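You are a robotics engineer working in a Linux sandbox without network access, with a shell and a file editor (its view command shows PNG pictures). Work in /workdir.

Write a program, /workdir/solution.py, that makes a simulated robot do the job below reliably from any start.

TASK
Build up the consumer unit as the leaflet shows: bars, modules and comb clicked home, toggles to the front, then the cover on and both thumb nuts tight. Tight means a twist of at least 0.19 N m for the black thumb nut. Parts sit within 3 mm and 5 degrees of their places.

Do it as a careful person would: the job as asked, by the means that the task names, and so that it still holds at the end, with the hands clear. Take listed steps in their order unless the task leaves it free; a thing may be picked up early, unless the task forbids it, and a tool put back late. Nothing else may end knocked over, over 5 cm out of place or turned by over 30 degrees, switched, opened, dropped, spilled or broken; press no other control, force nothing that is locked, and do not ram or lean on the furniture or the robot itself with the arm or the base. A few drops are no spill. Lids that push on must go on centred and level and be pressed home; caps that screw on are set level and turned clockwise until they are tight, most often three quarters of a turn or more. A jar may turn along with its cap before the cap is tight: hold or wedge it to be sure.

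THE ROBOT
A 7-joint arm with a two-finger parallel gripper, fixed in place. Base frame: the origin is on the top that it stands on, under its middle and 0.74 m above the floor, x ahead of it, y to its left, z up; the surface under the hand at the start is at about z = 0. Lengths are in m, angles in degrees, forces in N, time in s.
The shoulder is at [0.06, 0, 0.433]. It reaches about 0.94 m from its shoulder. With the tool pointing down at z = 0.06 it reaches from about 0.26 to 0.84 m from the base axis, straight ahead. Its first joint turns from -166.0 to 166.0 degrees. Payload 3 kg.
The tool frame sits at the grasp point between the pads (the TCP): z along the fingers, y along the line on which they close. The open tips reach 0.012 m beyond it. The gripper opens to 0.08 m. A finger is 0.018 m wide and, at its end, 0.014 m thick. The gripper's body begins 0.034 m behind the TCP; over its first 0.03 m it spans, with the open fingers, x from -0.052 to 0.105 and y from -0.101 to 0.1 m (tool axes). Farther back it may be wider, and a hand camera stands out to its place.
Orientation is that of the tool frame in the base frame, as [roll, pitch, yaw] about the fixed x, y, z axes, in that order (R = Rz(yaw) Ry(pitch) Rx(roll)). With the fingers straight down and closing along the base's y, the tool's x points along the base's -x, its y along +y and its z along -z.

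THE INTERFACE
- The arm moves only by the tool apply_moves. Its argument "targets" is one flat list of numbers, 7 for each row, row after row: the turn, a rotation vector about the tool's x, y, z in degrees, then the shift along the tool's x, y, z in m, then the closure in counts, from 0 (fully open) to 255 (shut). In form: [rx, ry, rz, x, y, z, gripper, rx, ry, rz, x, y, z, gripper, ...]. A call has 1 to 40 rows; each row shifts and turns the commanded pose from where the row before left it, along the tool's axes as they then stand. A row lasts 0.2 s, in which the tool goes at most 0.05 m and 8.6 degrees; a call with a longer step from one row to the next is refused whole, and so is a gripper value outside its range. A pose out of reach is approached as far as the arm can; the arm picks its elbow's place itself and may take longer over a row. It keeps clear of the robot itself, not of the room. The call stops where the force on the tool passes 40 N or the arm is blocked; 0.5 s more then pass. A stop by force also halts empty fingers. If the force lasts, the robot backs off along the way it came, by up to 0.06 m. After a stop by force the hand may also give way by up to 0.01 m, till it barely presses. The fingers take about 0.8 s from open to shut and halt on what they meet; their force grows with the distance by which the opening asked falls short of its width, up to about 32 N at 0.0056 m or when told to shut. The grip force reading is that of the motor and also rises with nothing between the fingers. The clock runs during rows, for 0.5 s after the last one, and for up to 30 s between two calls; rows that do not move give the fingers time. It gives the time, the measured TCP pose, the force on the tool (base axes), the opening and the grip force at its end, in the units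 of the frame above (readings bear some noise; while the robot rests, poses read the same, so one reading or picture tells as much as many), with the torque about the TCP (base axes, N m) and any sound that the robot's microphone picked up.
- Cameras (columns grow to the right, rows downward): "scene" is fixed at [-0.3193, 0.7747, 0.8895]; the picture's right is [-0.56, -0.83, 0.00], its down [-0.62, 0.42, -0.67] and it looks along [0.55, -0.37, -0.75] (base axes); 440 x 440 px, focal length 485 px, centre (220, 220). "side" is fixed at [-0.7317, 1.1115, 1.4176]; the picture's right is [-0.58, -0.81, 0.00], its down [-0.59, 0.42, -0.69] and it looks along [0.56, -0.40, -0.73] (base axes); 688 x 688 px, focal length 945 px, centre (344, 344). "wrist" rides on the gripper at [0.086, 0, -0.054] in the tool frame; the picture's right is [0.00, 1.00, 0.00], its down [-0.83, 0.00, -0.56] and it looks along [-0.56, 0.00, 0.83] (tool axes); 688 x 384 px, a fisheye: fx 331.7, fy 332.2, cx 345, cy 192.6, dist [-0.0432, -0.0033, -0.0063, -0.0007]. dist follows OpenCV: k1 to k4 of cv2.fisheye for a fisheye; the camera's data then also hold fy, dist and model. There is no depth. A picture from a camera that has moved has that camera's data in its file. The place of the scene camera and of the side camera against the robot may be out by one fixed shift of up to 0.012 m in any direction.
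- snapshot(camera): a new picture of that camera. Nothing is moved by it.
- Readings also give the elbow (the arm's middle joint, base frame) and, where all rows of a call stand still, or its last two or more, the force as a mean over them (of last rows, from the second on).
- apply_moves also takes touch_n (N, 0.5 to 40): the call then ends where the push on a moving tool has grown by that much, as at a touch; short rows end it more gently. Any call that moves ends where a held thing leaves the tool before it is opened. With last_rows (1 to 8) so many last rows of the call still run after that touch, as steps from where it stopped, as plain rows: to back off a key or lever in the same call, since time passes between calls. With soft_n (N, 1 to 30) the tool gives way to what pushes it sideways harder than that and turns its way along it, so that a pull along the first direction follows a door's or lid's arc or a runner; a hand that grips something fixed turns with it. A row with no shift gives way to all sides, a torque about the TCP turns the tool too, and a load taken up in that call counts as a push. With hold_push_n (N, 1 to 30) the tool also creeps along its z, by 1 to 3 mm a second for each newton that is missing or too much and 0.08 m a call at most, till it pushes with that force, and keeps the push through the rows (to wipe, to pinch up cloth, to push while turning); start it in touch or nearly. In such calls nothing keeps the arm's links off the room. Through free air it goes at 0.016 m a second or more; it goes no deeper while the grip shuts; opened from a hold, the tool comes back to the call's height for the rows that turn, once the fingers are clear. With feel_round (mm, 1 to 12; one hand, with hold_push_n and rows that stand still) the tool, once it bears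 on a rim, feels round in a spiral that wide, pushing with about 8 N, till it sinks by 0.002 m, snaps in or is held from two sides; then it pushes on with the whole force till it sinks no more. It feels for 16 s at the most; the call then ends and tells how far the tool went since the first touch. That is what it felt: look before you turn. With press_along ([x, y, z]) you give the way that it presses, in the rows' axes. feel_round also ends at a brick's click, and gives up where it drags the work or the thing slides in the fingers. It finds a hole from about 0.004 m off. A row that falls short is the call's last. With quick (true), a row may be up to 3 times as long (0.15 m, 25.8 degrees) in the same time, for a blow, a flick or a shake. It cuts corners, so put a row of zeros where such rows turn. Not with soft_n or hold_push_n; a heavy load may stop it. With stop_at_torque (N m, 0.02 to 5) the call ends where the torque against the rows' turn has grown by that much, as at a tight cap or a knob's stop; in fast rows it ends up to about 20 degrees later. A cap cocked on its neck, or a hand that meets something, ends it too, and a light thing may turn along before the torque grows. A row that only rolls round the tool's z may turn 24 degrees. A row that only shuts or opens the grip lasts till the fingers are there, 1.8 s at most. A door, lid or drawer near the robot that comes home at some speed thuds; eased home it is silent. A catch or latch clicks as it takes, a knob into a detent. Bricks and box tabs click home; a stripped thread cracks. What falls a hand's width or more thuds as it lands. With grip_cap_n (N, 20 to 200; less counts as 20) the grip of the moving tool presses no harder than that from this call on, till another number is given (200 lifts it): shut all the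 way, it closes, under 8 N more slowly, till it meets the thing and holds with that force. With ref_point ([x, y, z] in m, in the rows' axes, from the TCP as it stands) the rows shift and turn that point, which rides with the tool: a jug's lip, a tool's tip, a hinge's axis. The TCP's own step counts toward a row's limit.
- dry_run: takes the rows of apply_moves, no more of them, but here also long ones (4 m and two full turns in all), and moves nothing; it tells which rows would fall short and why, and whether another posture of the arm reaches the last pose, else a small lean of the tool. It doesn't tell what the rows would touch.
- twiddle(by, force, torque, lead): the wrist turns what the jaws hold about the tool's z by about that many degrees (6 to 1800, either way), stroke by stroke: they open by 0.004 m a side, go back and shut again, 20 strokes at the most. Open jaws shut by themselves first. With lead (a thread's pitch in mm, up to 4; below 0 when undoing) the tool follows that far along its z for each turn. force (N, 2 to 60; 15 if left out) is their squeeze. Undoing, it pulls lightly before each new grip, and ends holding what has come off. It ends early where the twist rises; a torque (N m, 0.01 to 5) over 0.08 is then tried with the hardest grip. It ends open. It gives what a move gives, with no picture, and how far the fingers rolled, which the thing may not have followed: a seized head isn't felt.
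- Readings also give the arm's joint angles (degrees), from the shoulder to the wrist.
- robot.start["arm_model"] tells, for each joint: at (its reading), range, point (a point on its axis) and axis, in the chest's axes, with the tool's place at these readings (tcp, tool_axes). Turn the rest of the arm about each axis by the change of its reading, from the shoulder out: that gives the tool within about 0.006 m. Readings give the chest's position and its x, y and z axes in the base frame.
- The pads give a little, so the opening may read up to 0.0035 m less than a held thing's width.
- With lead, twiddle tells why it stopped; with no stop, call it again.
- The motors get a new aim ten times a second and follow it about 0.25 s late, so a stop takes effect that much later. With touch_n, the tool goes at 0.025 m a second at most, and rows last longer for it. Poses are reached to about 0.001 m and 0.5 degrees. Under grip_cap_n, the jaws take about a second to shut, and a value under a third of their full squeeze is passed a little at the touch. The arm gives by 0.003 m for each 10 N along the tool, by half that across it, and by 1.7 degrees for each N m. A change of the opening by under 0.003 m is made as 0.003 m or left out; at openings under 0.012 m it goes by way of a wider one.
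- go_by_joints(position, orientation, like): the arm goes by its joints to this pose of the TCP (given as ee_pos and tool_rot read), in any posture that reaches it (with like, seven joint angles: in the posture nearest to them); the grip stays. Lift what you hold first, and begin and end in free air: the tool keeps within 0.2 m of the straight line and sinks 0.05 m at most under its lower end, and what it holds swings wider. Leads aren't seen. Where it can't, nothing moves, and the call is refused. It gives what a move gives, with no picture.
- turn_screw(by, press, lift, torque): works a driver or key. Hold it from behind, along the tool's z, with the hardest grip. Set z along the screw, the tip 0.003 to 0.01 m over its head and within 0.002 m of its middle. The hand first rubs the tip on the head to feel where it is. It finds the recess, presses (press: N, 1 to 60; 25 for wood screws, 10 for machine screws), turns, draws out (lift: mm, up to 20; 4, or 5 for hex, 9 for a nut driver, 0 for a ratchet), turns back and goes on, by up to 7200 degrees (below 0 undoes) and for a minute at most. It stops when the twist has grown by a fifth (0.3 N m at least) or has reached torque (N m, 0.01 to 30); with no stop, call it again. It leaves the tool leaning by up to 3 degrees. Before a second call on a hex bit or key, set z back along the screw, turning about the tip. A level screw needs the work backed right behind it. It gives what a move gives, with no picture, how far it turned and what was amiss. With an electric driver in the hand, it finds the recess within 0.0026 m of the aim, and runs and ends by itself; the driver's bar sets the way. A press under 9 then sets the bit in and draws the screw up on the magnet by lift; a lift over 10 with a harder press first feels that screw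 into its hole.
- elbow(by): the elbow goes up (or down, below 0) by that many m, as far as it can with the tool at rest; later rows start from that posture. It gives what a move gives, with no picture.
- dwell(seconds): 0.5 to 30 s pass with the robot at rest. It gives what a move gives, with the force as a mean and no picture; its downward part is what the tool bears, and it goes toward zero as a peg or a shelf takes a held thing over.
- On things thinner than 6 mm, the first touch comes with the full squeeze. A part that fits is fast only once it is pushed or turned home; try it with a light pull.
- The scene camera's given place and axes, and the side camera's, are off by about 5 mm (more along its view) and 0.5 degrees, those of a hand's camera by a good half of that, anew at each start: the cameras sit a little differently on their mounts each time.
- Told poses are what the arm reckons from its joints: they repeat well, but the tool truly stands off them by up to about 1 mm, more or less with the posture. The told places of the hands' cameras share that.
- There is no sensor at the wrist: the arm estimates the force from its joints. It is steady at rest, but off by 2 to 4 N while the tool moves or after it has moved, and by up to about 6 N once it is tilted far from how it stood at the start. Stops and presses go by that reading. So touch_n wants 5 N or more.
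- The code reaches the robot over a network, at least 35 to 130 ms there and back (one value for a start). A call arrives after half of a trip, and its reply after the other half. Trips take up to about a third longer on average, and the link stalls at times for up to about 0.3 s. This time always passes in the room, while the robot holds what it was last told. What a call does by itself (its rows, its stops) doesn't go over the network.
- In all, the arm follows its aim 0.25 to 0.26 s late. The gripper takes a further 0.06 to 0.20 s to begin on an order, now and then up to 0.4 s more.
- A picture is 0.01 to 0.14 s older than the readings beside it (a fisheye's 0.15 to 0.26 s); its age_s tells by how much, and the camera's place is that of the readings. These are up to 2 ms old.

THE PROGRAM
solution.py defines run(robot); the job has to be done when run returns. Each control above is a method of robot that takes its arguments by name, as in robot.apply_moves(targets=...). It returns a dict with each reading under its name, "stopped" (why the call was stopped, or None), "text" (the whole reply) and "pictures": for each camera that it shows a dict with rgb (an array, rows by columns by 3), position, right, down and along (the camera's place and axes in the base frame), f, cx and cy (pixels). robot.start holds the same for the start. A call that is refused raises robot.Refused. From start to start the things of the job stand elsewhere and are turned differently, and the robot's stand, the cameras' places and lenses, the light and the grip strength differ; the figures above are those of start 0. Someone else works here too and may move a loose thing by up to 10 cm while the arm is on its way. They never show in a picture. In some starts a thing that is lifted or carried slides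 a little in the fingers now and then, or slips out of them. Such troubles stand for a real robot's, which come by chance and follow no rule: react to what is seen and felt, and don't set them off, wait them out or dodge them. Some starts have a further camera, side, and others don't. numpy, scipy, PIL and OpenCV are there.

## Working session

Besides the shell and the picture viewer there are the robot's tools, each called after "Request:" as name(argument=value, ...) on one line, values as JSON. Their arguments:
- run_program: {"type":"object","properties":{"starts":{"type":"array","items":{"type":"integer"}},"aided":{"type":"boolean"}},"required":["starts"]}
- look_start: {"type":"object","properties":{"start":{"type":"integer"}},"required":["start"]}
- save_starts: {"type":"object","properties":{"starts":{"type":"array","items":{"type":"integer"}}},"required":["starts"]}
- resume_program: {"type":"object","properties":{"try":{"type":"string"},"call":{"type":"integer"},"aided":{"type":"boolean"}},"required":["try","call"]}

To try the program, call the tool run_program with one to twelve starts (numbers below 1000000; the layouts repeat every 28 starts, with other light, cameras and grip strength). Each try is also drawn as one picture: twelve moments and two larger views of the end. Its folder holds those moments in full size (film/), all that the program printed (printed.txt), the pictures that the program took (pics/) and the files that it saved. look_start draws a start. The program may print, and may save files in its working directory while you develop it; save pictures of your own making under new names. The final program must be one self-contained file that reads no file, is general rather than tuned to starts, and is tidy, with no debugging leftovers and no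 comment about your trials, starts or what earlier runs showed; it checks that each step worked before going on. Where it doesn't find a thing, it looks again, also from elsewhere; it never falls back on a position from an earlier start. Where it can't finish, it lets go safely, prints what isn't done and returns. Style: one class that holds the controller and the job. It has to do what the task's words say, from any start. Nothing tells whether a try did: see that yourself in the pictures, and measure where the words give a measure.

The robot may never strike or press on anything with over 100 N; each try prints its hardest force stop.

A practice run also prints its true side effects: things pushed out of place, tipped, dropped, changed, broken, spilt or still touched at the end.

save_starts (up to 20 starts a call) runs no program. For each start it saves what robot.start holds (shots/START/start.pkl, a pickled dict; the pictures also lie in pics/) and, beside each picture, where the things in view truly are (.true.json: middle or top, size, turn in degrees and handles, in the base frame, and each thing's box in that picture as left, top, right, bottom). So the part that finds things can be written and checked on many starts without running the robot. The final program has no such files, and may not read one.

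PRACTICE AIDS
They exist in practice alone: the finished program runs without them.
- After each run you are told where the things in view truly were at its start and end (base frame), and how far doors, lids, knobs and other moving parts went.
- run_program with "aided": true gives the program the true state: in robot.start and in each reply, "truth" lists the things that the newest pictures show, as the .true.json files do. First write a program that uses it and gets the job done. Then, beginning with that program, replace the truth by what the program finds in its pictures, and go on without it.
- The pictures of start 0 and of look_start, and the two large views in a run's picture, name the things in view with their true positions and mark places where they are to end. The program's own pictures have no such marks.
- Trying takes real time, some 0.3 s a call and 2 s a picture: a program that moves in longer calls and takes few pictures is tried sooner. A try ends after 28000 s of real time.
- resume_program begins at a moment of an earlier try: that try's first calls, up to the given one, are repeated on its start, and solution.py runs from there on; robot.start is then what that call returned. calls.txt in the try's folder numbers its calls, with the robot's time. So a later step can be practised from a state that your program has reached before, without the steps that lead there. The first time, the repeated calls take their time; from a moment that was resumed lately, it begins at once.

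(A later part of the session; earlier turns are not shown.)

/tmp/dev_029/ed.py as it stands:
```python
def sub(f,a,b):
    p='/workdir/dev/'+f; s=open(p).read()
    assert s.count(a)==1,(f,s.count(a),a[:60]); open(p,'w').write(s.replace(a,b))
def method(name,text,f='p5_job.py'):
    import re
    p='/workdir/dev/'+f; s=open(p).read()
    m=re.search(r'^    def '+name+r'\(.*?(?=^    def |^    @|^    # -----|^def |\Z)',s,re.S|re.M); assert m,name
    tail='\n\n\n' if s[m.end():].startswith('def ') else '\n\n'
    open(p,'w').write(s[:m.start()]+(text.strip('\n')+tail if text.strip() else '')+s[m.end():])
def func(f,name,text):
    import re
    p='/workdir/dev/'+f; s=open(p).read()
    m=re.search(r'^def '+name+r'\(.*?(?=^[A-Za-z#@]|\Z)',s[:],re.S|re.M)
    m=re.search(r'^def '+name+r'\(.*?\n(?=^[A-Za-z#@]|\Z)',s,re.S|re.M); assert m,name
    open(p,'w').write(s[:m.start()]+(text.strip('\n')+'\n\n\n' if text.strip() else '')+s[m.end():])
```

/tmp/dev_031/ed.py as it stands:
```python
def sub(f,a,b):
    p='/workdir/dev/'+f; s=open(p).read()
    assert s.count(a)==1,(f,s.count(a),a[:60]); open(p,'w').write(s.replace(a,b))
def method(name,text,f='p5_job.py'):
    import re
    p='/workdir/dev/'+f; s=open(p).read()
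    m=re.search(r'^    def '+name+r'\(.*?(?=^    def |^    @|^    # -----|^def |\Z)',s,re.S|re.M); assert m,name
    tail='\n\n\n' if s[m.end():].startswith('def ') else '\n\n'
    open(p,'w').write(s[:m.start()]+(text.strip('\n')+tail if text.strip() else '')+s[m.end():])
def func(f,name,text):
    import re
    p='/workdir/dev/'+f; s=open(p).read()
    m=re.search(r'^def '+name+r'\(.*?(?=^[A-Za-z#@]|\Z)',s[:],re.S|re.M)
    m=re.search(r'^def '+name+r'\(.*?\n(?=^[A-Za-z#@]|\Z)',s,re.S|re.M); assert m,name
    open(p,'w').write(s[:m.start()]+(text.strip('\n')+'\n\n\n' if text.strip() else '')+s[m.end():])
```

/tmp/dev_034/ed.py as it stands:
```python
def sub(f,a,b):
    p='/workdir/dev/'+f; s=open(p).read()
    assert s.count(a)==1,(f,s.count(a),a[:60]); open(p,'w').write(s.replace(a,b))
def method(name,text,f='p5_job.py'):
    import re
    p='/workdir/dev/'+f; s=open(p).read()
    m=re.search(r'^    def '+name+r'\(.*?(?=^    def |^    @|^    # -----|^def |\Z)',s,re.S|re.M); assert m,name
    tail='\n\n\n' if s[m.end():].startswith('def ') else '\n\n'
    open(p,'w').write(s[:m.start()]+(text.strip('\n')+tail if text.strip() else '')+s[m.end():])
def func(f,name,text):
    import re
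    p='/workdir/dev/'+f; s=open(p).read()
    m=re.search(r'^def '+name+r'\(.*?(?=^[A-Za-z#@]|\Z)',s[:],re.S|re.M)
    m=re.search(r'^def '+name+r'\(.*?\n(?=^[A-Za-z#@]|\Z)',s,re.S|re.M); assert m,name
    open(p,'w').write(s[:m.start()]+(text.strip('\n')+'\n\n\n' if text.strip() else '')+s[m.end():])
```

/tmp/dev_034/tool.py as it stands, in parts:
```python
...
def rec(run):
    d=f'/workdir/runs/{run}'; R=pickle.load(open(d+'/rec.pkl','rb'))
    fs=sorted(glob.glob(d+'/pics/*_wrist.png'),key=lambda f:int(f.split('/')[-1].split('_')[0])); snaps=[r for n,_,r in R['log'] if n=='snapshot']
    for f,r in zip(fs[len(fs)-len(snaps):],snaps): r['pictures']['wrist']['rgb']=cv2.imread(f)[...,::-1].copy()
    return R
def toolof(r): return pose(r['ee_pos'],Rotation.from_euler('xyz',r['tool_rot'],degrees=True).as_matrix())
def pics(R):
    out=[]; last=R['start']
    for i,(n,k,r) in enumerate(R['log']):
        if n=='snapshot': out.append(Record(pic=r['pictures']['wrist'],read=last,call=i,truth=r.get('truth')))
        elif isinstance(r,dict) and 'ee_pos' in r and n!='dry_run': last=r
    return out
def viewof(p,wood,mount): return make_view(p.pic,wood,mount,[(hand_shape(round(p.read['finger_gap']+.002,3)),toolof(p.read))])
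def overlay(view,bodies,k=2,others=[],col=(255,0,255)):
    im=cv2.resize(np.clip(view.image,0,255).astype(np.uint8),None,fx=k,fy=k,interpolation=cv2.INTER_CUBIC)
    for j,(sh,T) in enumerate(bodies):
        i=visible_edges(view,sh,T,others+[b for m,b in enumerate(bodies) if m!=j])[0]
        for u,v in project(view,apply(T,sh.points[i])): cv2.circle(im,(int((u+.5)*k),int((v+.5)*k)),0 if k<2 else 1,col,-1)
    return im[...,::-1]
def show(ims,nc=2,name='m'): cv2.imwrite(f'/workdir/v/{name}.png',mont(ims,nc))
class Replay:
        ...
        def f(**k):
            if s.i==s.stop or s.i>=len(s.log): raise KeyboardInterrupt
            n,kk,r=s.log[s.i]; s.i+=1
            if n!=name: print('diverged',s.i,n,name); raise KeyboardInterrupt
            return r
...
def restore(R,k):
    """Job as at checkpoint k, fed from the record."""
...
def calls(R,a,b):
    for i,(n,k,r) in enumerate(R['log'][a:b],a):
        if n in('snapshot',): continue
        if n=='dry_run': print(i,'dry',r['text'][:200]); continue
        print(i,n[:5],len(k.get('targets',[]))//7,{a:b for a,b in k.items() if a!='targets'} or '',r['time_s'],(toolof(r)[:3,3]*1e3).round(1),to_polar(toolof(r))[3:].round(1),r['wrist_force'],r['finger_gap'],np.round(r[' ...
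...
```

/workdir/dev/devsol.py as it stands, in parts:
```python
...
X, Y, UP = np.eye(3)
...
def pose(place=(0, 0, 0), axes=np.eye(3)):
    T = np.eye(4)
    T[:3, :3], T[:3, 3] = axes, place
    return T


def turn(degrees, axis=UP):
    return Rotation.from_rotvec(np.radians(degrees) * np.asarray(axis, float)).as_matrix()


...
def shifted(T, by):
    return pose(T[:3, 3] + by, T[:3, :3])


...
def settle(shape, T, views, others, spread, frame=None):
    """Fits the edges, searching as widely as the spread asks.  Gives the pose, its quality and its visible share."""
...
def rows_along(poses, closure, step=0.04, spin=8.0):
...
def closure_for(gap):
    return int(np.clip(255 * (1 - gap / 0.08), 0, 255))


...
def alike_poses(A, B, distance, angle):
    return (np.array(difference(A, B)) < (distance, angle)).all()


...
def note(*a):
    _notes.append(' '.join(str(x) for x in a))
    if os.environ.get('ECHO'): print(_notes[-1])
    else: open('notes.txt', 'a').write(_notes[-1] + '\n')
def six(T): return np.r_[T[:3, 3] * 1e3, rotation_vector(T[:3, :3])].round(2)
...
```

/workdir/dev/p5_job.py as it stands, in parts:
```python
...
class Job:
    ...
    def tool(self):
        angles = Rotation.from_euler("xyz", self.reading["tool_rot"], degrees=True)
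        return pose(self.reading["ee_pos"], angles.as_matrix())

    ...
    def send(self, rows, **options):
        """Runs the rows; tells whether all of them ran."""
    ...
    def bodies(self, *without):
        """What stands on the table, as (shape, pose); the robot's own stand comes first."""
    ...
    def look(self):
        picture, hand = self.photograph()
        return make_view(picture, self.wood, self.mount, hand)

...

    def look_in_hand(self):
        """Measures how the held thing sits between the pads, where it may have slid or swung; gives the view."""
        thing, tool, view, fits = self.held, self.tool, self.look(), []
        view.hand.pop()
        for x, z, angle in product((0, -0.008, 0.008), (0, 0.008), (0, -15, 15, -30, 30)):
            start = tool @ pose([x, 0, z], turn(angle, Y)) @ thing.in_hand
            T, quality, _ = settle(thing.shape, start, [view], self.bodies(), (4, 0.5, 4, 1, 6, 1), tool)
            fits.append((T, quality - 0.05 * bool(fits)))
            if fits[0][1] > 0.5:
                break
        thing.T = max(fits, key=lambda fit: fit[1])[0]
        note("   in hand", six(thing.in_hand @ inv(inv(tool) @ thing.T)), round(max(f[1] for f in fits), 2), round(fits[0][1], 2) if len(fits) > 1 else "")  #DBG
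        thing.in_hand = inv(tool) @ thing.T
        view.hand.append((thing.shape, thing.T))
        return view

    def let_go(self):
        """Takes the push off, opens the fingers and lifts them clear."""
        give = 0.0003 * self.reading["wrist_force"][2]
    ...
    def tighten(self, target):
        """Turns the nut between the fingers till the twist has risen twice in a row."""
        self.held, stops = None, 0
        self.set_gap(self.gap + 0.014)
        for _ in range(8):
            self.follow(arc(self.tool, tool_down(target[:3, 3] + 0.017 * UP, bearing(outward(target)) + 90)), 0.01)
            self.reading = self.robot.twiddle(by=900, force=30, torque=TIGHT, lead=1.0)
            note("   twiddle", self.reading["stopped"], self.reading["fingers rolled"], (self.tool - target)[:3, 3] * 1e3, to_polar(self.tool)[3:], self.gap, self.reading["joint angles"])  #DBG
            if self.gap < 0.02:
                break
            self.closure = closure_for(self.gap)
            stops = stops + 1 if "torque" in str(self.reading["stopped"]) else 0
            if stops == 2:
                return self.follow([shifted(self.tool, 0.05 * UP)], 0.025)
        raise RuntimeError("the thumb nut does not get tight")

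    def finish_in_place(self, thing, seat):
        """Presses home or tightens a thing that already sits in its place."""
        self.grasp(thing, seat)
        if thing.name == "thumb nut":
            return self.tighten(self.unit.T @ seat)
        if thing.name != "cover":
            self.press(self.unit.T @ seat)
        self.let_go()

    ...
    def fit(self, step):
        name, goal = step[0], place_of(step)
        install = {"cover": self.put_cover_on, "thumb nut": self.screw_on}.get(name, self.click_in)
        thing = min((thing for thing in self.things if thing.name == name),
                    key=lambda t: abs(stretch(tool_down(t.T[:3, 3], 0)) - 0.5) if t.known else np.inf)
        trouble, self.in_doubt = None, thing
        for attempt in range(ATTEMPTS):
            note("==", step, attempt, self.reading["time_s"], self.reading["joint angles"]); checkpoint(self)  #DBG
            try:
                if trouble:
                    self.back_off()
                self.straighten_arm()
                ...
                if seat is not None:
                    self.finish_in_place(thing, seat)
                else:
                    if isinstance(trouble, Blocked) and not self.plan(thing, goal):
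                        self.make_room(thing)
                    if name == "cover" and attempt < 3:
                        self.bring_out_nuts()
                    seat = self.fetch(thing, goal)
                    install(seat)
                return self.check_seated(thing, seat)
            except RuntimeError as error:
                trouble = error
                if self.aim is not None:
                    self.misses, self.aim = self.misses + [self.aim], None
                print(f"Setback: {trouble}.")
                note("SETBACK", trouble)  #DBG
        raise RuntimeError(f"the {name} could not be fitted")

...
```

View /workdir/v/m.png

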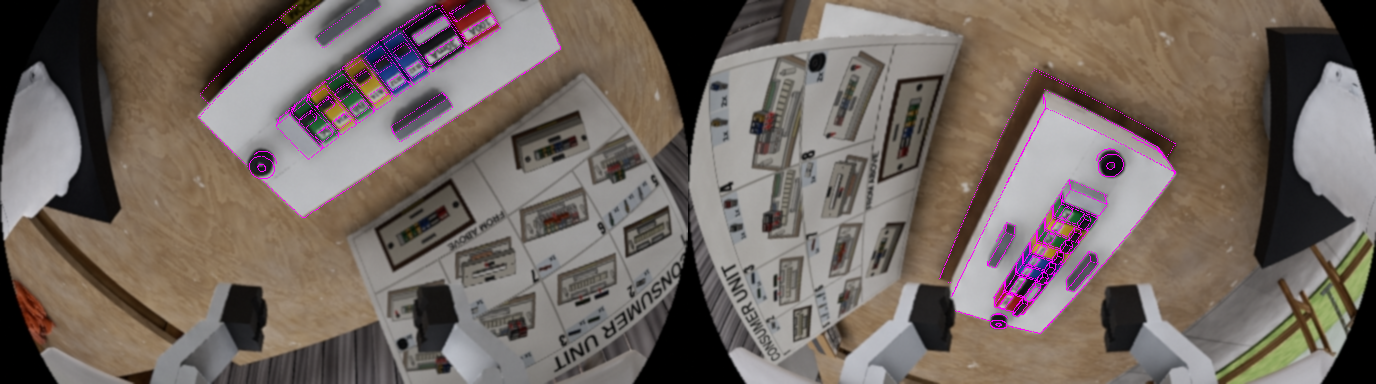

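```bash
cd /workdir && sed -n 252,312p runs/035_start66/notes.txt | grep -v "\[pic" | cut -c1-190; echo; grep -E "^   unit " runs/035_start63/notes.txt | cut -c1-70 | awk '{printf "%s %s %s| ", $2,$3,$4}'; echo;  grep -n "== ('main" -A26 runs/035_start68/notes.txt | grep -v "\[pic" | cut -c1-190;  grep -n "closed to 0" -B10 -A8 runs/035_start62/notes.txt | cut -c1-190
```

```text
   seated [-0.24  0.36 -0.58  0.11 -0.07 -0.07] 0.77
== ('blank module', (100, 0, 25)) 0 577.3 [12.2, 13.7, -2.3, 163.8, 16.9, 2.1, -51.1]
   call 311 cpu 103
  plan blank module 5.59 [  0.81  32.03   0.06  37.08  15.07 -19.94] 0.06 (410, 400, 0, -136) [ 0.  0. 20.] [ 0.  0. 20.]
  search blank module [(0.61, (750, 432, 0, -111), 0, 0), (0.59, (750, 432, 0, -111), 0, 0), (0.53, (750, 432, 0, 69), 0, 0)]
  plan blank module 4.58 [  0.81  31.98   0.06  36.6   14.91 -20.07] 0.06 (410, 400, 0, -136) [ 0.  0. 20.] [ 0.  0. 20.]
   in hand [-0.89 -0.09 -5.13  0.12 -1.67  0.06] 0.62 
  plan blank module -0.24 [ 0.53 48.81  0.06 -4.44  0.    0.  ] 0.06 seat [ 0.  0. 20.] [ 0.  0. 20.]
  search blank module [(0.7, (409, 400, 0, -136), 0, 0), (0.59, (410, 399, 0, 45), 0, 0)]
  plan blank module -1.24 [ 0.53 48.83  0.06 -4.56 -0.   -0.  ] 0.06 seat [ 0.  0. 20.] [ 0.  0. 20.]
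   in hand [ 3.83 -0.3  -1.06  0.23 -8.61  0.05] 0.58 
   unit [-0.18  0.04 -0.   -0.    0.   -0.  ] 0.73
   in hand [ 0.25  0.04 -0.16  0.21 -1.57 -0.08] 0.58 
   error [ 3.72 -0.79  0.09 -0.2  -1.67  0.02] 3.74 unit [-0.08  0.16 -0.3  -0.16 -0.01  0.09]
   in hand [-0.25 -0.22 -0.69  0.3  -2.94  0.22] 0.54 
   error [ 3.23  0.15 -1.16 -0.12 -3.33  0.09] 3.3 unit [-0.02 -0.26 -0.29 -0.12  0.01  0.11]
   in hand [ 1.61 -0.06 -1.8  -0.29 -3.89 -0.36] 0.55 
   error [ 2.05  0.38 -2.25  0.1  -3.7  -0.39] 2.35 unit [-0.15 -0.13 -0.37 -0.05 -0.02  0.12]
SETBACK the blank module has slid too far in the fingers
== ('blank module', (100, 0, 25)) 1 630.6 [-41.5, 33.3, 41.2, 166.3, 27.8, -24.5, -77.4]
   call 346 cpu 107
   in hand [-6.21  0.43 -3.7   1.68  8.08 -0.7 ] 0.68 0.46
   in hand [ 0.06  0.25 -0.11  0.47 -0.16  0.15] 0.59 
  search blank module [(0.72, (370, 320, 0, -136), 0, 0), (0.66, (370, 320, 0, 45), 0, 0), (0.59, (369, 320, -1, -135), 0, 3)]
  plan blank module -0.24 [ 0.45 45.94  0.06 -1.46  0.    0.  ] 0.06 seat [ 0.  0. 20.] [ 0.  0. 20.]
  search blank module [(0.72, (370, 320, 0, -136), 0, 0), (0.65, (370, 320, 0, -136), 0, 3), (0.64, (370, 320, 0, 45), 0, 0)]
  plan blank module -1.24 [ 0.45 45.93  0.06 -1.58  0.    0.  ] 0.06 seat [ 0.  0. 20.] [ 0.  0. 20.]
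   in hand [ 0.41 -0.46 -0.44  0.01  0.26 -0.1 ] 0.77 
   unit [ 0.81  6.93 -0.   -0.   -0.    2.06] 0.66
  search unit [(0.54, (462, 85, 0, -133), 0, 0)]
   in hand [ 0.14  0.03 -0.06 -0.13 -0.09 -0.06] 0.73 
   unit [ 0.32  0.3  -0.   -0.    0.   -0.3 ] 0.68
   in hand [ 0.03 -0.08 -0.15  0.01 -0.13 -0.07] 0.85 
   error [ 0.09 -0.27  0.28  0.26 -0.17  0.19] 0.3 unit [-0.04 -0.23 -0.21 -0.24  0.01  0.1 ]
   lowered [-0.43  0.26  2.78  0.36 -0.27 -0.11] [-0.1, 0.8, -2.9] None
   heard snap
   lowered [-0.4   0.34 -0.42  0.36  0.03 -0.11] [-4.1, 1.2, 19.8] snap
   seated [-0.18  0.32 -0.06  0.33  0.26 -0.2 ] 0.85
== ('comb', (20, -54, 30.5)) 0 741.0 [12.1, 13.7, -3.2, 164.5, 26.7, 1.5, -64.1]
   call 397 cpu 134

[ 0.07 -0.1| [ 2.82 -2.65| [ 0.35 0.19| [-0.14 -0.18 0.| [-0.33 -0.15 0.| [ 0.52 0.43| [-0.42 -0.33 0.| [-0.05 0.03 -0.| [ 0.28 -0.05| [ 0.16 0.45| [ 0.08 -0.21| [-0.26 0.37 0.| [ 0.12 -0.21| [ 0.11 -0.48| [0.04 0.67 0.| 
99:== ('main isolator', (-90, 0, 25)) 0 329.4 [-22.5, 27.4, 1.8, 145.6, -6.3, 7.6, -60.4]
100-   call 148 cpu 81
101-  plan main isolator -0.3 [ 0.64  5.57  0.06 21.45 -0.    0.  ] 0.06 seat [ 0.  0. 20.] [ 0.  0. 20.]
103-  search main isolator [(0.61, (693, 62, 0, -153), 0, 0), (0.53, (693, 62, 0, -153), 0, 0), (0.28, (694, 61, 0, 27), 0, 0)]
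104-  plan main isolator -1.3 [ 0.64  5.62  0.06 21.12 -0.    0.  ] 0.06 seat [ 0.  0. 20.] [ 0.  0. 20.]
106-   in hand [ 0.77 -0.2  -4.38 -0.07 -0.8   0.  ] 0.66 
107-   unit [-0.03 -0.57 -0.    0.   -0.   -0.24] 0.6
109-   in hand [ 0.12  0.2   0.05 -0.2  -0.46 -0.03] 0.67 
110-   error [-0.43  0.4   0.69  0.15 -0.19  0.23] 0.59 unit [ 0.3   0.06 -0.23  0.03 -0.06  0.03]
111-   lowered [-0.26  0.32  5.69  0.15 -0.29  0.23] [0.5, 1.6, -1.1] None
112-   heard snap
113-   stopped: stopped in row 13: the force on the tool passed its limit at 40 N (the readings are from after the stop); the  [0.1, 1.9, -2.8]
114-   lowered [-0.47  0.45 -0.11 -0.05 -0.29  0.13] [0.1, 1.9, -2.8] snap
116-   seated [-0.4   0.47 -0.71  0.05 -0.53 -0.03] 0.68
117-== ('trip module', (-50, 0, 25)) 0 358.6 [-6.0, 22.6, 5.4, 141.9, -4.8, 15.1, -42.2]
118-   call 167 cpu 83
119-  plan trip module -0.35 [ 0.7  10.81  0.06 40.4  -0.    0.  ] 0.06 seat [ 0.  0. 20.] [ 0.  0. 20.]
121-  search trip module [(0.67, (749, 132, 0, -129), 0, 0), (0.46, (749, 132, 0, 51), 0, 0)]
122-  plan trip module -1.35 [ 0.7  10.83  0.06 40.05 -0.    0.  ] 0.06 seat [ 0.  0. 20.] [ 0.  0. 20.]
124-   in hand [-0.07 -0.13 -0.05  0.22 -0.48  0.09] 0.76 
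125-   unit [-0.09 -0.07  0.    0.    0.   -0.06] 0.6
350-   twiddle the twist at the wrist rose to the torque asked for 234.0 [-2.76 -0.33 16.29] [20.1   0.03  0.22] 0.0383 [43.2, 37.5, 12.0, 124.8, -21.9, 19.8, -4.5]
351-   twiddle the twist at the wrist rose to the torque asked for 0.0 [-0.56 -1.73 16.69] [89.18  0.1   0.1 ] 0.0383 [28.9, 40.7, 24.3, 123.2, -40.5, 24.2, -61.1]
352-   [pic 96 ]
353-   seated [-0.41  0.07 -1.37  0.57  0.68 -0.  ] 0.73
354-== ('thumb nut', (150, 0, 74.8)) 0 891.7 [24.4, 33.9, 29.9, 126.2, -35.6, 28.3, -64.6]
355-   call 449 cpu 74
356-  plan thumb nut 0.17 [ 0.27 14.49  0.01 60.51  0.    0.  ] 0.041 seat [ 0.  0. 20.] [ 0.  0. 20.]
357-   [pic 97 ]
358-  search thumb nut [(0.49, (319, 66, 0, 92), 0, 0)]
359-  plan thumb nut -0.82 [ 0.27 14.23  0.01 60.77  0.    0.  ] 0.041 seat [ 0.  0. 20.] [ 0.  0. 20.]
360:SETBACK the fingers closed to 0 mm on the thumb nut
361-== ('thumb nut', (150, 0, 74.8)) 1 908.1 [20.1, 45.0, -7.1, 162.2, -10.7, -27.4, -50.2]
362-   call 458 cpu 76
363-   [pic 98 ]
364-   [pic 99 ]
365-   [pic 100 ]
366-  search thumb nut [(0.57, (265, 60, 0, -111), 0, 0), (0.52, (263, 60, 16, -51), 180, 2), (0.5, (263, 61, 19, -52), 170, 3)]
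367-  plan thumb nut 6.01 [  0.21  15.58   0.02 -60.58  30.49  17.19] 0.041 (450, 0, 0, -2) [ 0.  0. 20.] [ 0.  0. 20.]
368-   [pic 101 ]
```

```bash
cd /workdir && cat > /tmp/u.py <<'E'
exec(open('/workdir/dev/tool.py').read())
R=rec('035_start66'); P=pics(R)
calls(R,333,352)
ps=[i for i,p in enumerate(P) if 333<p.call<352]; print(ps)
show([P[i].pic['rgb'][...,::-1] for i in ps[:4]])
E
python3 /tmp/u.py | cut -c1-200; grep -n "== ('neutral" -A22 runs/035_start63/notes.txt | grep -v "\[pic" | cut -c1-170; sed -n 28,98p runs/035_start68/notes.txt | grep -vE "\[pic|in hand" | cut -c1-150
```

```text
333 apply 8 {'touch_n': 12} 614.0 [408.8 398.9  59.5] [-4.9  0.1 -0.1] [0.1, 0.9, 0.2] 0.0601 [ 65  42 -12 124  30  17 -17]  
334 apply 1  615.7 [408.8 399.   59.6] [-4.9  0.1 -0.1] [0.2, 0.9, 0.2] 0.0442 [ 65  42 -12 124  30  17 -17]  
335 apply 8  617.9 [409.9 400.  170.4] [-4.4 -0.1  0.3] [-1.0, 0.1, 0.7] 0.0442 [ 72  26 -22 130  20  28 -10]  
336 elbow 0 {'by': 0.3} 619.2 [410.  399.8 170.3] [-4.4 -0.1  0.3] [-1.4, 0.3, -0.5] 0.0442 [ 57  24  -7 130   7  26   0]  {'out of reach, approached as far as the arm can': 'row 1'}
337 apply 16  623.0 [415.4  21.2 169.4] [40.7  0.1 -0. ] [0.1, 0.3, -0.9] 0.0441 [ 20   6 -15 163   9  11 -47]  
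338 apply 6  624.8 [385.7  20.  160.2] [40.6  0.1 -0. ] [-0.5, 0.1, 0.2] 0.0441 [ 20   6 -13 168  12   7 -49]  
340 apply 6  627.3 [381.5  15.  100.7] [41.4  5.7 -6.4] [-2.6, -0.7, -0.2] 0.0441 [-31  28  36 165  36 -18 -78]  
342 apply 3  628.9 [383.6  16.2 100.2] [41.1  6.2 -7.7] [-4.4, -2.6, 0.3] 0.0441 [-34  30  38 165  34 -20 -78]  
344 apply 3  630.6 [383.5  16.1 100.6] [ 41.1   8.4 -10.4] [-3.8, -2.1, -1.1] 0.0441 [-42  33  41 166  28 -24 -77]  
346 apply 14  634.7 [574.3 -17.5 175.6] [ 45.8   9.6 -10. ] [0.3, 0.9, -1.9] 0.0442 [-23  22  20 140  15  10 -64]  
347 apply 1  635.5 [579.5 -17.6 175.8] [ 45.8   9.7 -10.1] [-0.2, 1.5, -1.8] 0.0442 [-22  22  20 139  15  11 -63]  
349 apply 16  641.2 [410.4 362.1 176.9] [-1.4 -2.3 -9.1] [-1.1, 1.1, -1.8] 0.0442 [ 49  19  -4 142  -6  10   8]  
350 apply 17  645.2 [368.8 317.6  98.7] [-1.2 -2.6 -8.8] [-1.5, 1.1, -0.1] 0.0442 [ 53  29  -8 148  -9  -6  11]  
[75, 76, 77, 78, 79, 80]
38:== ('neutral bar', (-60, 60, 30.5)) 0 84.1 [13.8, 13.9, 27.3, 155.2, -28.9, 13.7, -98.0]
39-   call 52 cpu 34
40-  plan neutral bar -0.29 [ 0.47 72.79  0.02 15.69 -0.    0.  ] 0.03 seat [ 0.  0. 20.] [ 0.  0. 20.]
42-  search neutral bar [(0.43, (199, 447, 0, -92), 0, 0), (0.21, (197, 390, 0, 87), 0, 0), (0.15, (204, 447, 0, -101), 0, 0)]
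43-  plan neutral bar -1.29 [ 0.47 72.77  0.02 15.64 -0.    0.  ] 0.03 seat [ 0.  0. 20.] [ 0.  0. 20.]
45-   in hand [-0.65 -0.15  1.31  0.04  0.06  0.06] 0.54 
46-   unit [ 0.07 -0.1   0.   -0.    0.   -0.02] 0.62
48-   in hand [ 0.15 -0.08  0.48 -0.02  0.41 -0.06] 0.53 
49-   error [ 0.6  -0.29 -0.25 -0.07  0.42 -0.09] 0.61 unit [-0.2   0.04  0.33 -0.05  0.05  0.07]
51-   in hand [-0.05 -0.01  0.17  0.    0.01  0.  ] 0.53 
52-   error [ 0.7  -0.32 -0.09 -0.08  0.43 -0.08] 0.71 unit [-0.25  0.04  0.35 -0.04  0.04  0.07]
54-   in hand [-0.64 -0.17  0.01 -0.01  0.13  0.01] 0.55 
55-   error [-0.1   0.05  0.64  0.03 -0.03  0.21] 0.22 unit [ 0.11 -0.12  0.34 -0.04  0.04  0.09]
56-   lowered [ 0.3   0.18  7.14  0.03 -0.03  0.21] [0.6, 0.3, 0.7] None
57-   felt [ 3.52 -2.41  2.24  0.03  0.17  0.61] None
58-   heard snap
59-   lowered [ 3.61 -2.26  1.34 -0.17  0.17  0.21] [-9.2, -0.7, 31.9] snap
  search yellow breaker [(0.35, (518, 349, 0, -133), 0, 0), (0.21, (519, 349, 0, 46), 0, 0), (0.1, (516, 330, 0, -48), 0, 0)]
  search green breaker [(0.49, (675, 214, 0, -115), 0, 0), (0.45, (606, 290, 0, -167), 0, 0), (0.31, (676, 214, 0, 64), 0, 0)]
  search green breaker [(0.45, (606, 290, 0, -167), 0, 0), (0.31, (606, 289, 0, 13), 0, 0), (0.31, (606, 289, 0, 13), 0, 0)]
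  search trip module [(0.58, (748, 131, 0, -129), 0, 0), (0.58, (748, 131, 0, -129), 0, 0), (0.49, (749, 131, 0, 51), 0, 0)]
  search blank module [(0.62, (676, 341, 0, -150), 0, 0), (0.55, (676, 341, 0, 30), 0, 0)]
  search neutral bar [(0.4, (348, 189, 0, -111), 0, 0), (0.39, (348, 189, 0, -111), 0, 0)]
  search earth bar [(0.39, (396, 69, 0, -147), 0, 0), (0.38, (396, 69, 0, 33), 0, 0)]
  search comb [(0.51, (236, 81, 0, -134), 0, 0), (0.44, (236, 80, 0, 46), 0, 0)]
  search thumb nut [(0.42, (351, -279, 0, -69), 0, 0)]
  search thumb nut [(0.46, (217, -117, 0, -8), 0, 0), (0.44, (217, -117, 0, -114), 0, 0)]
== ('neutral bar', (-60, 60, 30.5)) 0 85.4 [-29.5, 13.9, 17.6, 153.6, -18.2, 13.5, -120.4]
   call 45 cpu 33
  plan neutral bar -0.34 [ 0.34 33.2   0.02 35.42 -0.    0.  ] 0.03 seat [ 0.  0. 20.] [ 0.  0. 20.]
  search neutral bar [(0.42, (348, 189, 0, -112), 0, 0), (0.19, (326, 136, 0, 66), 0, 0), (0.17, (354, 186, 0, -121), 0, 0)]
  plan neutral bar -1.33 [ 0.34 33.22  0.02 34.76 -0.    0.  ] 0.03 seat [ 0.  0. 20.] [ 0.  0. 20.]
   unit [-0.18 -0.07  0.    0.    0.    0.01] 0.59
   error [ 1.22 -0.36  0.9  -0.34 -0.02 -0.54] 1.29 unit [-0.21  0.06 -0.22 -0.    0.05  0.01]
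   error [ 0.18 -0.    0.79 -0.3  -0.35 -0.06] 0.18 unit [ 0.12  0.21 -0.05 -0.02  0.05  0.02]
   lowered [ 1.24  0.01  3.18 -0.21 -0.05  0.04] [0.3, 0.7, 2.4] None
   heard snap
   lowered [ 1.29 -0.2   1.88 -0.21  0.05 -0.06] [-0.2, 0.4, 0.2] snap
   seated [ 1.36 -0.04  1.23  0.43 -1.17  0.  ] 0.5
== ('earth bar', (60, 60, 30.5)) 0 143.6 [-6.7, 32.1, 0.1, 134.1, -0.4, 14.7, -52.0]
   call 66 cpu 35
  plan earth bar -0.3 [ 0.34 11.65  0.02 21.8   0.    0.  ] 0.03 seat [ 0.  0. 20.] [ 0.  0. 20.]
  search earth bar [(0.29, (400, 72, 0, -147), 0, 0), (0.17, (348, 38, 0, -147), 0, 0), (0.09, (404, 37, 0, 163), 0, 0)]
  search earth bar [(0.29, (396, 70, 0, -147), 0, 0), (0.24, (396, 70, 0, -147), 1, 3), (0.2, (379, 58, 0, 33), 0, 0)]
  search earth bar [(0.26, (397, 70, 0, -147), 0, 0), (0.17, (379, 58, 0, 33), 0, 0), (0.16, (397, 68, 0, -146), 6, 3)]
  search earth bar [(0.29, (396, 69, 0, -147), 0, 0), (0.27, (396, 69, 0, -147), 0, 0), (0.14, (397, 68, 7, 33), 90, 2)]
  plan earth bar -1.3 [ 0.34 11.67  0.02 21.35 -0.   -0.  ] 0.03 seat [ 0.  0. 20.] [ 0.  0. 20.]
  search earth bar [(0.28, (396, 70, 0, -147), 0, 0), (0.26, (396, 70, 0, -147), 2, 3), (0.24, (395, 70, 0, 33), 2, 3)]
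  plan earth bar -1.3 [ 0.34 11.72  0.02 21.43 -0.   -0.  ] 0.03 seat [ 0.  0. 20.] [ 0.  0. 20.]
   unit [-0.03  0.21 -0.    0.    0.    0.09] 0.58
   error [0.12 0.19 0.86 0.13 0.78 0.07] 0.25 unit [-0.31 -0.35 -0.02 -0.03  0.04 -0.05]
   lowered [0.34 0.43 2.56 0.23 0.78 0.08] [-0.5, 2.2, -1.2] None
   heard snap
   lowered [ 0.8  -0.47  1.36  0.33  0.88 -0.02] [-1.4, 2.4, -0.8] snap
   seated [ 0.83 -0.5   0.69 -0.67 -0.44 -0.02] 0.45
```

View /workdir/v/m.png

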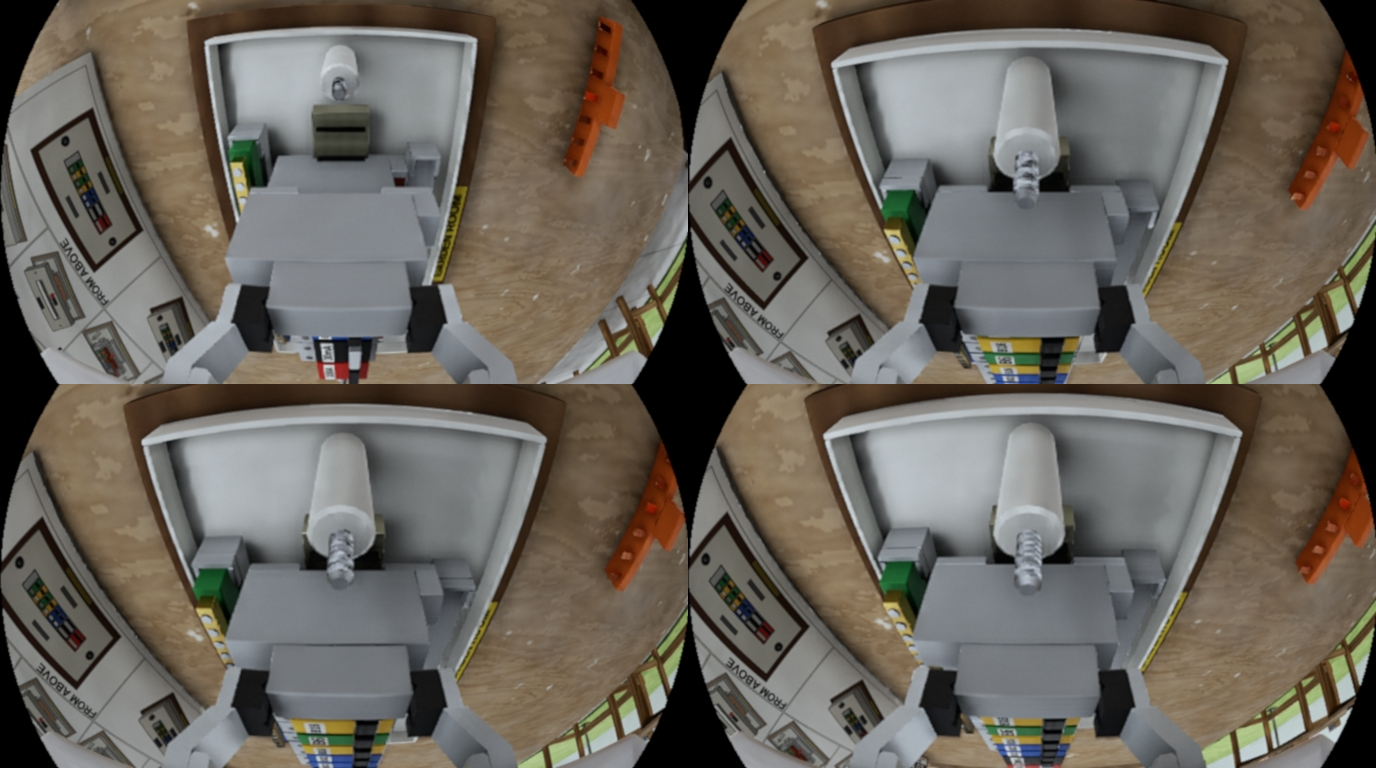

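```bash
cd /workdir && cat > /tmp/u.py <<'E'
exec(open('/workdir/dev/tool.py').read())
R=rec('035_start66'); P=pics(R)
k=max(i for i,s in enumerate(R['states']) if s['call']<P[75].call); job=restore(R,k)
th=[t for t in job.things if 'blank' in t.name][0]; th.known=False
H=inv(toolof(R['log'][334][2]))@pose([.409,.400,0],turn(-136))
ims=[]
for p in (75,76,77,78,79):
    v=viewof(P[p],job.wood,job.mount); tool=toolof(P[p].read); fits=[]; t0=time.time()
    for x, z, angle in product((0, -0.008, 0.008), (0, 0.008), (0, -15, 15, -30, 30)):
        T,q,_=settle(th.shape,tool@pose([x,0,z],turn(angle,Y))@H,[v],job.bodies(),(4,.5,4,1,6,1),tool)
        fits.append((round(float(q),2),six(inv(tool)@T@inv(H))[[0,2,4]].round(1).tolist(),T))
    best=sorted(fits,key=lambda f:-f[0])
    print(p,fits[0][:2],[f[:2] for f in best[:12:2]],round(time.time()-t0,1))
    if p in(75,76): ims+=[overlay(v,[(th.shape,T)],2)[300:,340:1030] for T in (fits[0][2],best[0][2])]
show(ims)
E
python3 /tmp/u.py | cut -c1-250; grep -hE "in hand" runs/03[45]*/notes.txt | sed 's/[][]/ /g' | awk '{d=sqrt($3*$3+$5*$5); if (d>3||$7>3||$7<-3) print}' | head -50
```

```text
75 (0.59, [-3.8, 1.6, 8.7]) [(0.75, [-0.2, 7.8, 0.2]), (0.75, [-0.2, 7.9, 0.1]), (0.74, [0.1, 7.8, -0.2]), (0.74, [0.2, 7.8, -0.3]), (0.73, [0.3, 7.8, -0.5]), (0.62, [-0.2, 7.6, 2.5])] 2.8
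76 (0.58, [-3.7, 1.8, 9.9]) [(0.84, [-0.3, 7.8, 1.2]), (0.83, [-0.4, 7.8, 1.2]), (0.83, [0.0, 7.7, 0.8]), (0.83, [-0.0, 7.7, 0.8]), (0.83, [-0.5, 7.8, 1.5]), (0.82, [0.2, 7.7, 0.5])] 2.8
77 (0.53, [-3.2, 2.6, 12.8]) [(0.82, [0.4, 7.6, 4.3]), (0.82, [0.4, 7.7, 4.3]), (0.82, [0.6, 7.6, 4.1]), (0.82, [0.3, 7.7, 4.4]), (0.81, [0.8, 7.5, 3.8]), (0.79, [1.1, 7.4, 3.4])] 2.9
78 (0.66, [-1.1, 5.2, 10.8]) [(0.79, [0.2, 7.6, 7.9]), (0.78, [0.4, 7.6, 7.7]), (0.78, [0.6, 7.5, 7.5]), (0.78, [0.6, 7.5, 7.4]), (0.69, [0.6, 7.1, 7.7]), (0.65, [-0.8, 5.3, 10.3])] 2.6
79 (0.45, [-2.3, -0.7, 19.3]) [(0.73, [0.4, 8.6, 8.7]), (0.71, [0.9, 8.5, 8.0]), (0.56, [-0.6, 2.4, 15.0]), (0.55, [-0.6, 2.4, 14.8]), (0.55, [-10.0, 5.2, 30.3]), (0.55, [0.1, 2.0, 14.2])] 1.6
   in hand  -0.14 -0.14 -5.82 -0.39 -0.6  -0.    0.7 
   in hand   0.37 -0.05 -7.66  0.    0.13  0.01  0.71 
   in hand   0.47 -0.17 -3.12  0.05  0.03  0.12  0.66 
   in hand  -0.13 -0.06 -4.88  0.06  1.01  0.21  0.51 0.43
   in hand    7.    -0.66   3.36   0.32 -27.91   0.43  0.41 0.38
   in hand  -3.79  0.2   0.27 -0.11  0.09  0.26  0.61 
   in hand   0.17 -0.13 -5.69  0.15 -0.2   0.18  0.73 
   in hand  -3.66 -0.03  0.71 -0.58 -0.21  0.04  0.62 
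   in hand   0.79  0.02 -6.49  0.06 -0.5   0.03  0.77 
   in hand   1.3  -0.1  -0.6   0.2  -6.94 -0.03  0.65 0.44
   in hand   0.75 -0.06 -3.9  -0.   -0.67 -0.03  0.69 
   in hand  -0.89 -0.09 -5.13  0.12 -1.67  0.06  0.62 
   in hand   3.83 -0.3  -1.06  0.23 -8.61  0.05  0.58 
   in hand   1.61 -0.06 -1.8  -0.29 -3.89 -0.36  0.55 
   in hand  -6.21  0.43 -3.7   1.68  8.08 -0.7   0.68 0.46
   in hand    8.62  -0.22   2.73   0.17 -27.85   0.17  0.46 0.42
   in hand   0.77 -0.2  -4.38 -0.07 -0.8   0.    0.66 
   in hand   1.12 -0.14 -3.39  0.   -0.64 -0.21  0.66 
   in hand   0.63 -0.21 -6.29  0.15  0.05  0.04  0.6 
   in hand   1.19 -0.04 -0.6  -0.66 -7.45  0.34  0.58 0.44
   in hand   3.05  0.18  1.12  0.16 -2.91  0.89  0.37 0.37
   in hand  -1.68  0.05 -0.16 -0.05 10.4   0.01  0.29 0.27
```

View /workdir/v/m.png

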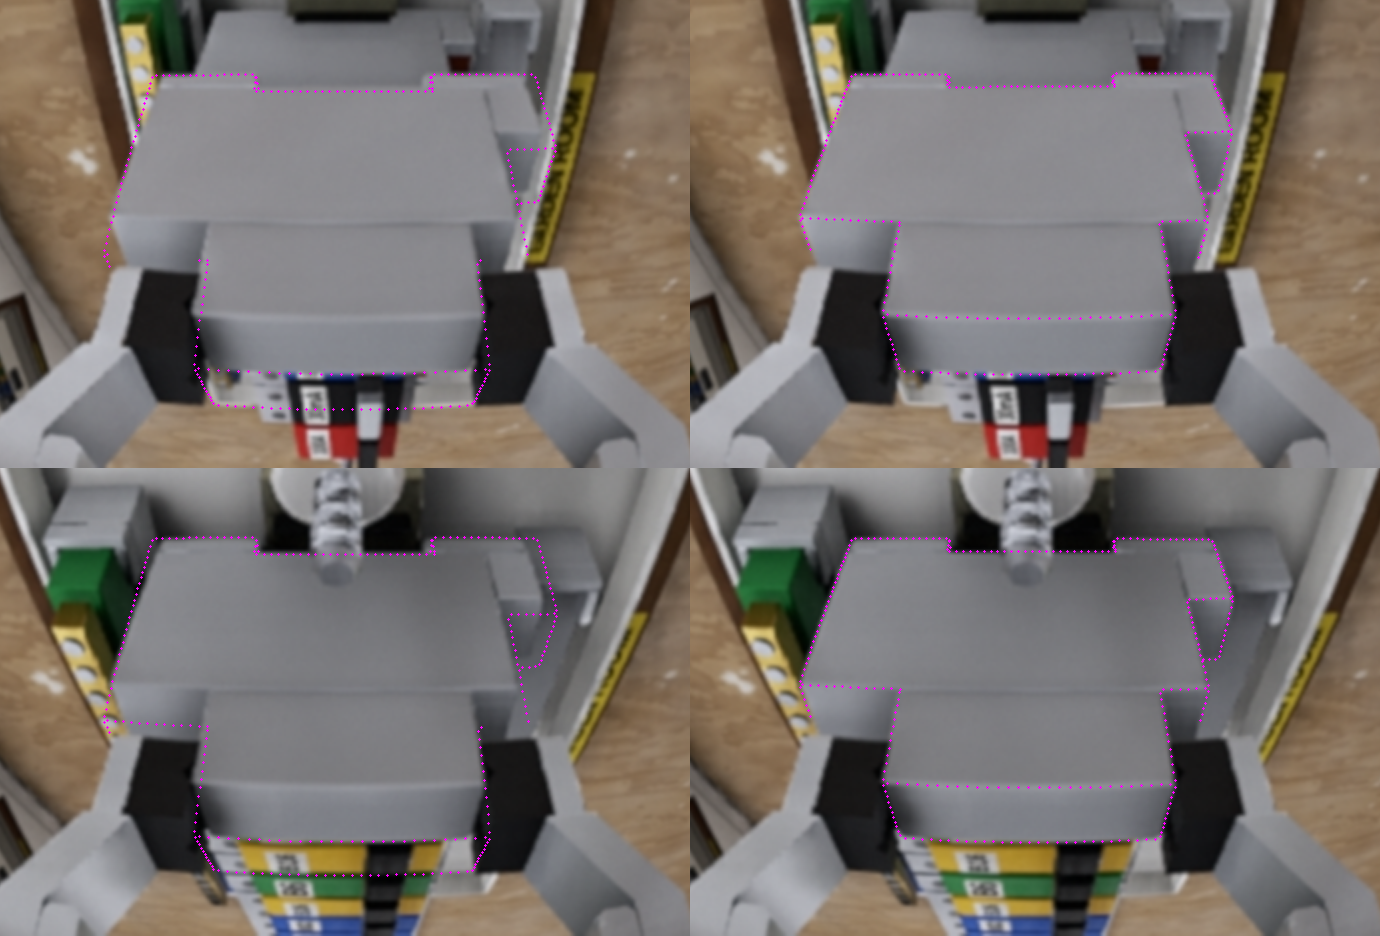

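```bash
cd /workdir && cat > /tmp/e.py <<'E'
exec(open('/workdir/dev/ed.py').read())
J='p5_job.py'
method('look_in_hand','''
    def look_in_hand(self):
        """Measures how the held thing sits between the pads, where it may have slid or swung; gives the view."""
        thing, tool, view, fits = self.held, self.tool, self.look(), []
        view.hand.pop()
        for angle, x, z in product((0, -15, 15, -30, 30), (0, -0.008, 0.008), (0, 0.005, 0.01)):
            start = tool @ pose([x, 0, z], turn(angle, Y)) @ thing.in_hand
            T, quality, _ = settle(thing.shape, start, [view], self.bodies(), (4, 0.5, 4, 1, 6, 1), tool)
            unmoved = alike_poses(T, tool @ thing.in_hand, 0.002, 2.5)
            fits.append((quality + 0.05 * unmoved, unmoved, T))
            quality, unmoved, thing.T = max(fits, key=lambda fit: fit[0])
            if len(fits) >= 3 and unmoved and quality > 0.55:
                break
        note("   in hand", six(thing.in_hand @ inv(inv(tool) @ thing.T)), round(quality, 2), round(fits[0][0], 2) if len(fits) > 3 else "")  #DBG
        thing.in_hand = inv(tool) @ thing.T
        view.hand.append((thing.shape, thing.T))
        return view
''')
sub(J,'''            self.closure = closure_for(self.gap)
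            stops =''','''            self.closure, roll = closure_for(self.gap), -45 - self.reading["joint angles"][6]
            self.send([[0, 0, roll / 20, 0, 0, 0, self.closure]] * 20)  # the last joint goes back to mid-range
            stops =''')
sub(J,'''    def finish_in_place(self''','''    def install(self, seat):
        """Fits the held thing.  If that fails, the hand leaves the unit the way it came."""
        try:
            {"cover": self.put_cover_on, "thumb nut": self.screw_on}.get(self.held.name, self.click_in)(seat)
        except RuntimeError:
            above = shifted(self.tool, max(0, 0.16 - self.tool[2, 3]) * UP)
            self.send(rows_along([self.tool, above], self.closure, 0.01))
            raise

    def finish_in_place(self''')
sub(J,'''        install = {"cover": self.put_cover_on, "thumb nut": self.screw_on}.get(name, self.click_in)
''','')
sub(J,"                    install(seat)\n","                    self.install(seat)\n")
E
python3 /tmp/e.py; grep -nE "in hand .*-27\.[89]" -B4 -A3 runs/03[45]*/notes.txt | cut -c1-200; grep -nE "in hand .* 10\.4 " -B6 -A6 runs/03[45]*/notes.txt | cut -c1-200
```

```text
runs/034_start58/notes.txt-289-   [pic 78 ]
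runs/034_start58/notes.txt-290-  search thumb nut [(0.64, (178, -74, 0, 168), 0, 0)]
runs/034_start58/notes.txt-291-  plan thumb nut 5.7 [  0.14 -30.68   0.02  60.68 -43.6   24.48] 0.041 (370, 200, 0, -82) [13.27  7.66 12.86] [13.27  7.66 12.86]
runs/034_start58/notes.txt-292-   [pic 79 ]
runs/034_start58/notes.txt:293:   in hand [  7.    -0.66   3.36   0.32 -27.91   0.43] 0.41 0.38
runs/034_start58/notes.txt-294-  plan cover -0.17 [  0.31 -78.93   0.06  36.6   -2.98   4.01] 0.027 seat [ 0.  0. 20.] [ 11.52 -58.88   3.  ]
runs/034_start58/notes.txt-295-   [pic 80 ]
runs/034_start58/notes.txt-296-  search cover [(0.77, (157, -266, 0, -42), 0, 0), (0.75, (157, -266, 0, 138), 0, 0)]
--
runs/035_start66/notes.txt-389-   dry: would fall short: row 2, 4 (row 2: the arm would meet the robot's body; short by 0.011 m and 0.0 degrees; another posture of the arm reaches the last pose)
runs/035_start66/notes.txt-390-   dry: would fall short: row 3, 5 (row 3: the arm would meet the robot's body; short by 0.013 m and 0.0 degrees; another posture of the arm reaches the last pose)
runs/035_start66/notes.txt-391-  plan thumb nut 5.37 [ 0.13 13.89  0.02  1.11 -0.87 44.99] 0.041 (250, 320, 0, 122) [29.12  7.2   3.  ] [29.12  7.2   3.  ]
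runs/035_start66/notes.txt-392-   [pic 106 ]
runs/035_start66/notes.txt:393:   in hand [  8.62  -0.22   2.73   0.17 -27.85   0.17] 0.46 0.42
runs/035_start66/notes.txt-394-  plan cover -0.32 [  0.34 -59.23   0.06  27.91   0.     0.  ] 0.027 seat [ 0.  0. 20.] [ 15.35 -25.78   3.  ]
runs/035_start66/notes.txt-395-   [pic 107 ]
runs/035_start66/notes.txt-396-  search cover [(0.77, (262, -244, 0, -31), 0, 0), (0.77, (262, -244, 0, -31), 0, 0), (0.76, (262, -244, 0, -31), 0, 0)]
runs/035_start68/notes.txt-418-  plan thumb nut 5.7 [  0.2  -36.51   0.02   6.51  -3.4   29.81] 0.041 (410, 160, 0, -14) [ 0.  0. 20.] [ 0.  0. 20.]
runs/035_start68/notes.txt-419-  plan thumb nut 5.7 [  0.2  -36.51   0.02   6.51  -3.4   29.81] 0.041 (410, 160, 0, -14) [ 0.  0. 20.] [ 0.  0. 20.]
runs/035_start68/notes.txt-420-   [pic 134 ]
runs/035_start68/notes.txt-421-  search thumb nut [(0.56, (216, -116, 0, -126), 0, 0)]
runs/035_start68/notes.txt-422-  plan thumb nut 4.7 [  0.2  -36.6    0.02   6.6   -3.45  29.8 ] 0.041 (410, 160, 0, -14) [ 0.  0. 20.] [ 0.  0. 20.]
runs/035_start68/notes.txt-423-   [pic 135 ]
runs/035_start68/notes.txt:424:   in hand [-1.68  0.05 -0.16 -0.05 10.4   0.01] 0.29 0.27
runs/035_start68/notes.txt-425-  plan cover -0.34 [  0.42 -70.67   0.06  35.34   0.    -0.  ] 0.027 seat [ 0.  0. 20.] [ 0.  0. 20.]
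runs/035_start68/notes.txt-426-   [pic 136 ]
runs/035_start68/notes.txt-427-  search cover [(0.79, (232, -354, 0, -35), 0, 0), (0.78, (232, -354, 0, -35), 0, 0), (0.76, (232, -354, 0, 145), 0, 0)]
runs/035_start68/notes.txt-428-  plan cover -1.34 [  0.42 -70.65   0.06  35.29   0.    -0.  ] 0.027 seat [ 0.  0. 20.] [ 0.  0. 20.]
runs/035_start68/notes.txt-429-   [pic 137 ]
runs/035_start68/notes.txt-430-   in hand [ 1.04  0.08  0.12  0.09 -0.02  0.06] 0.71 
```

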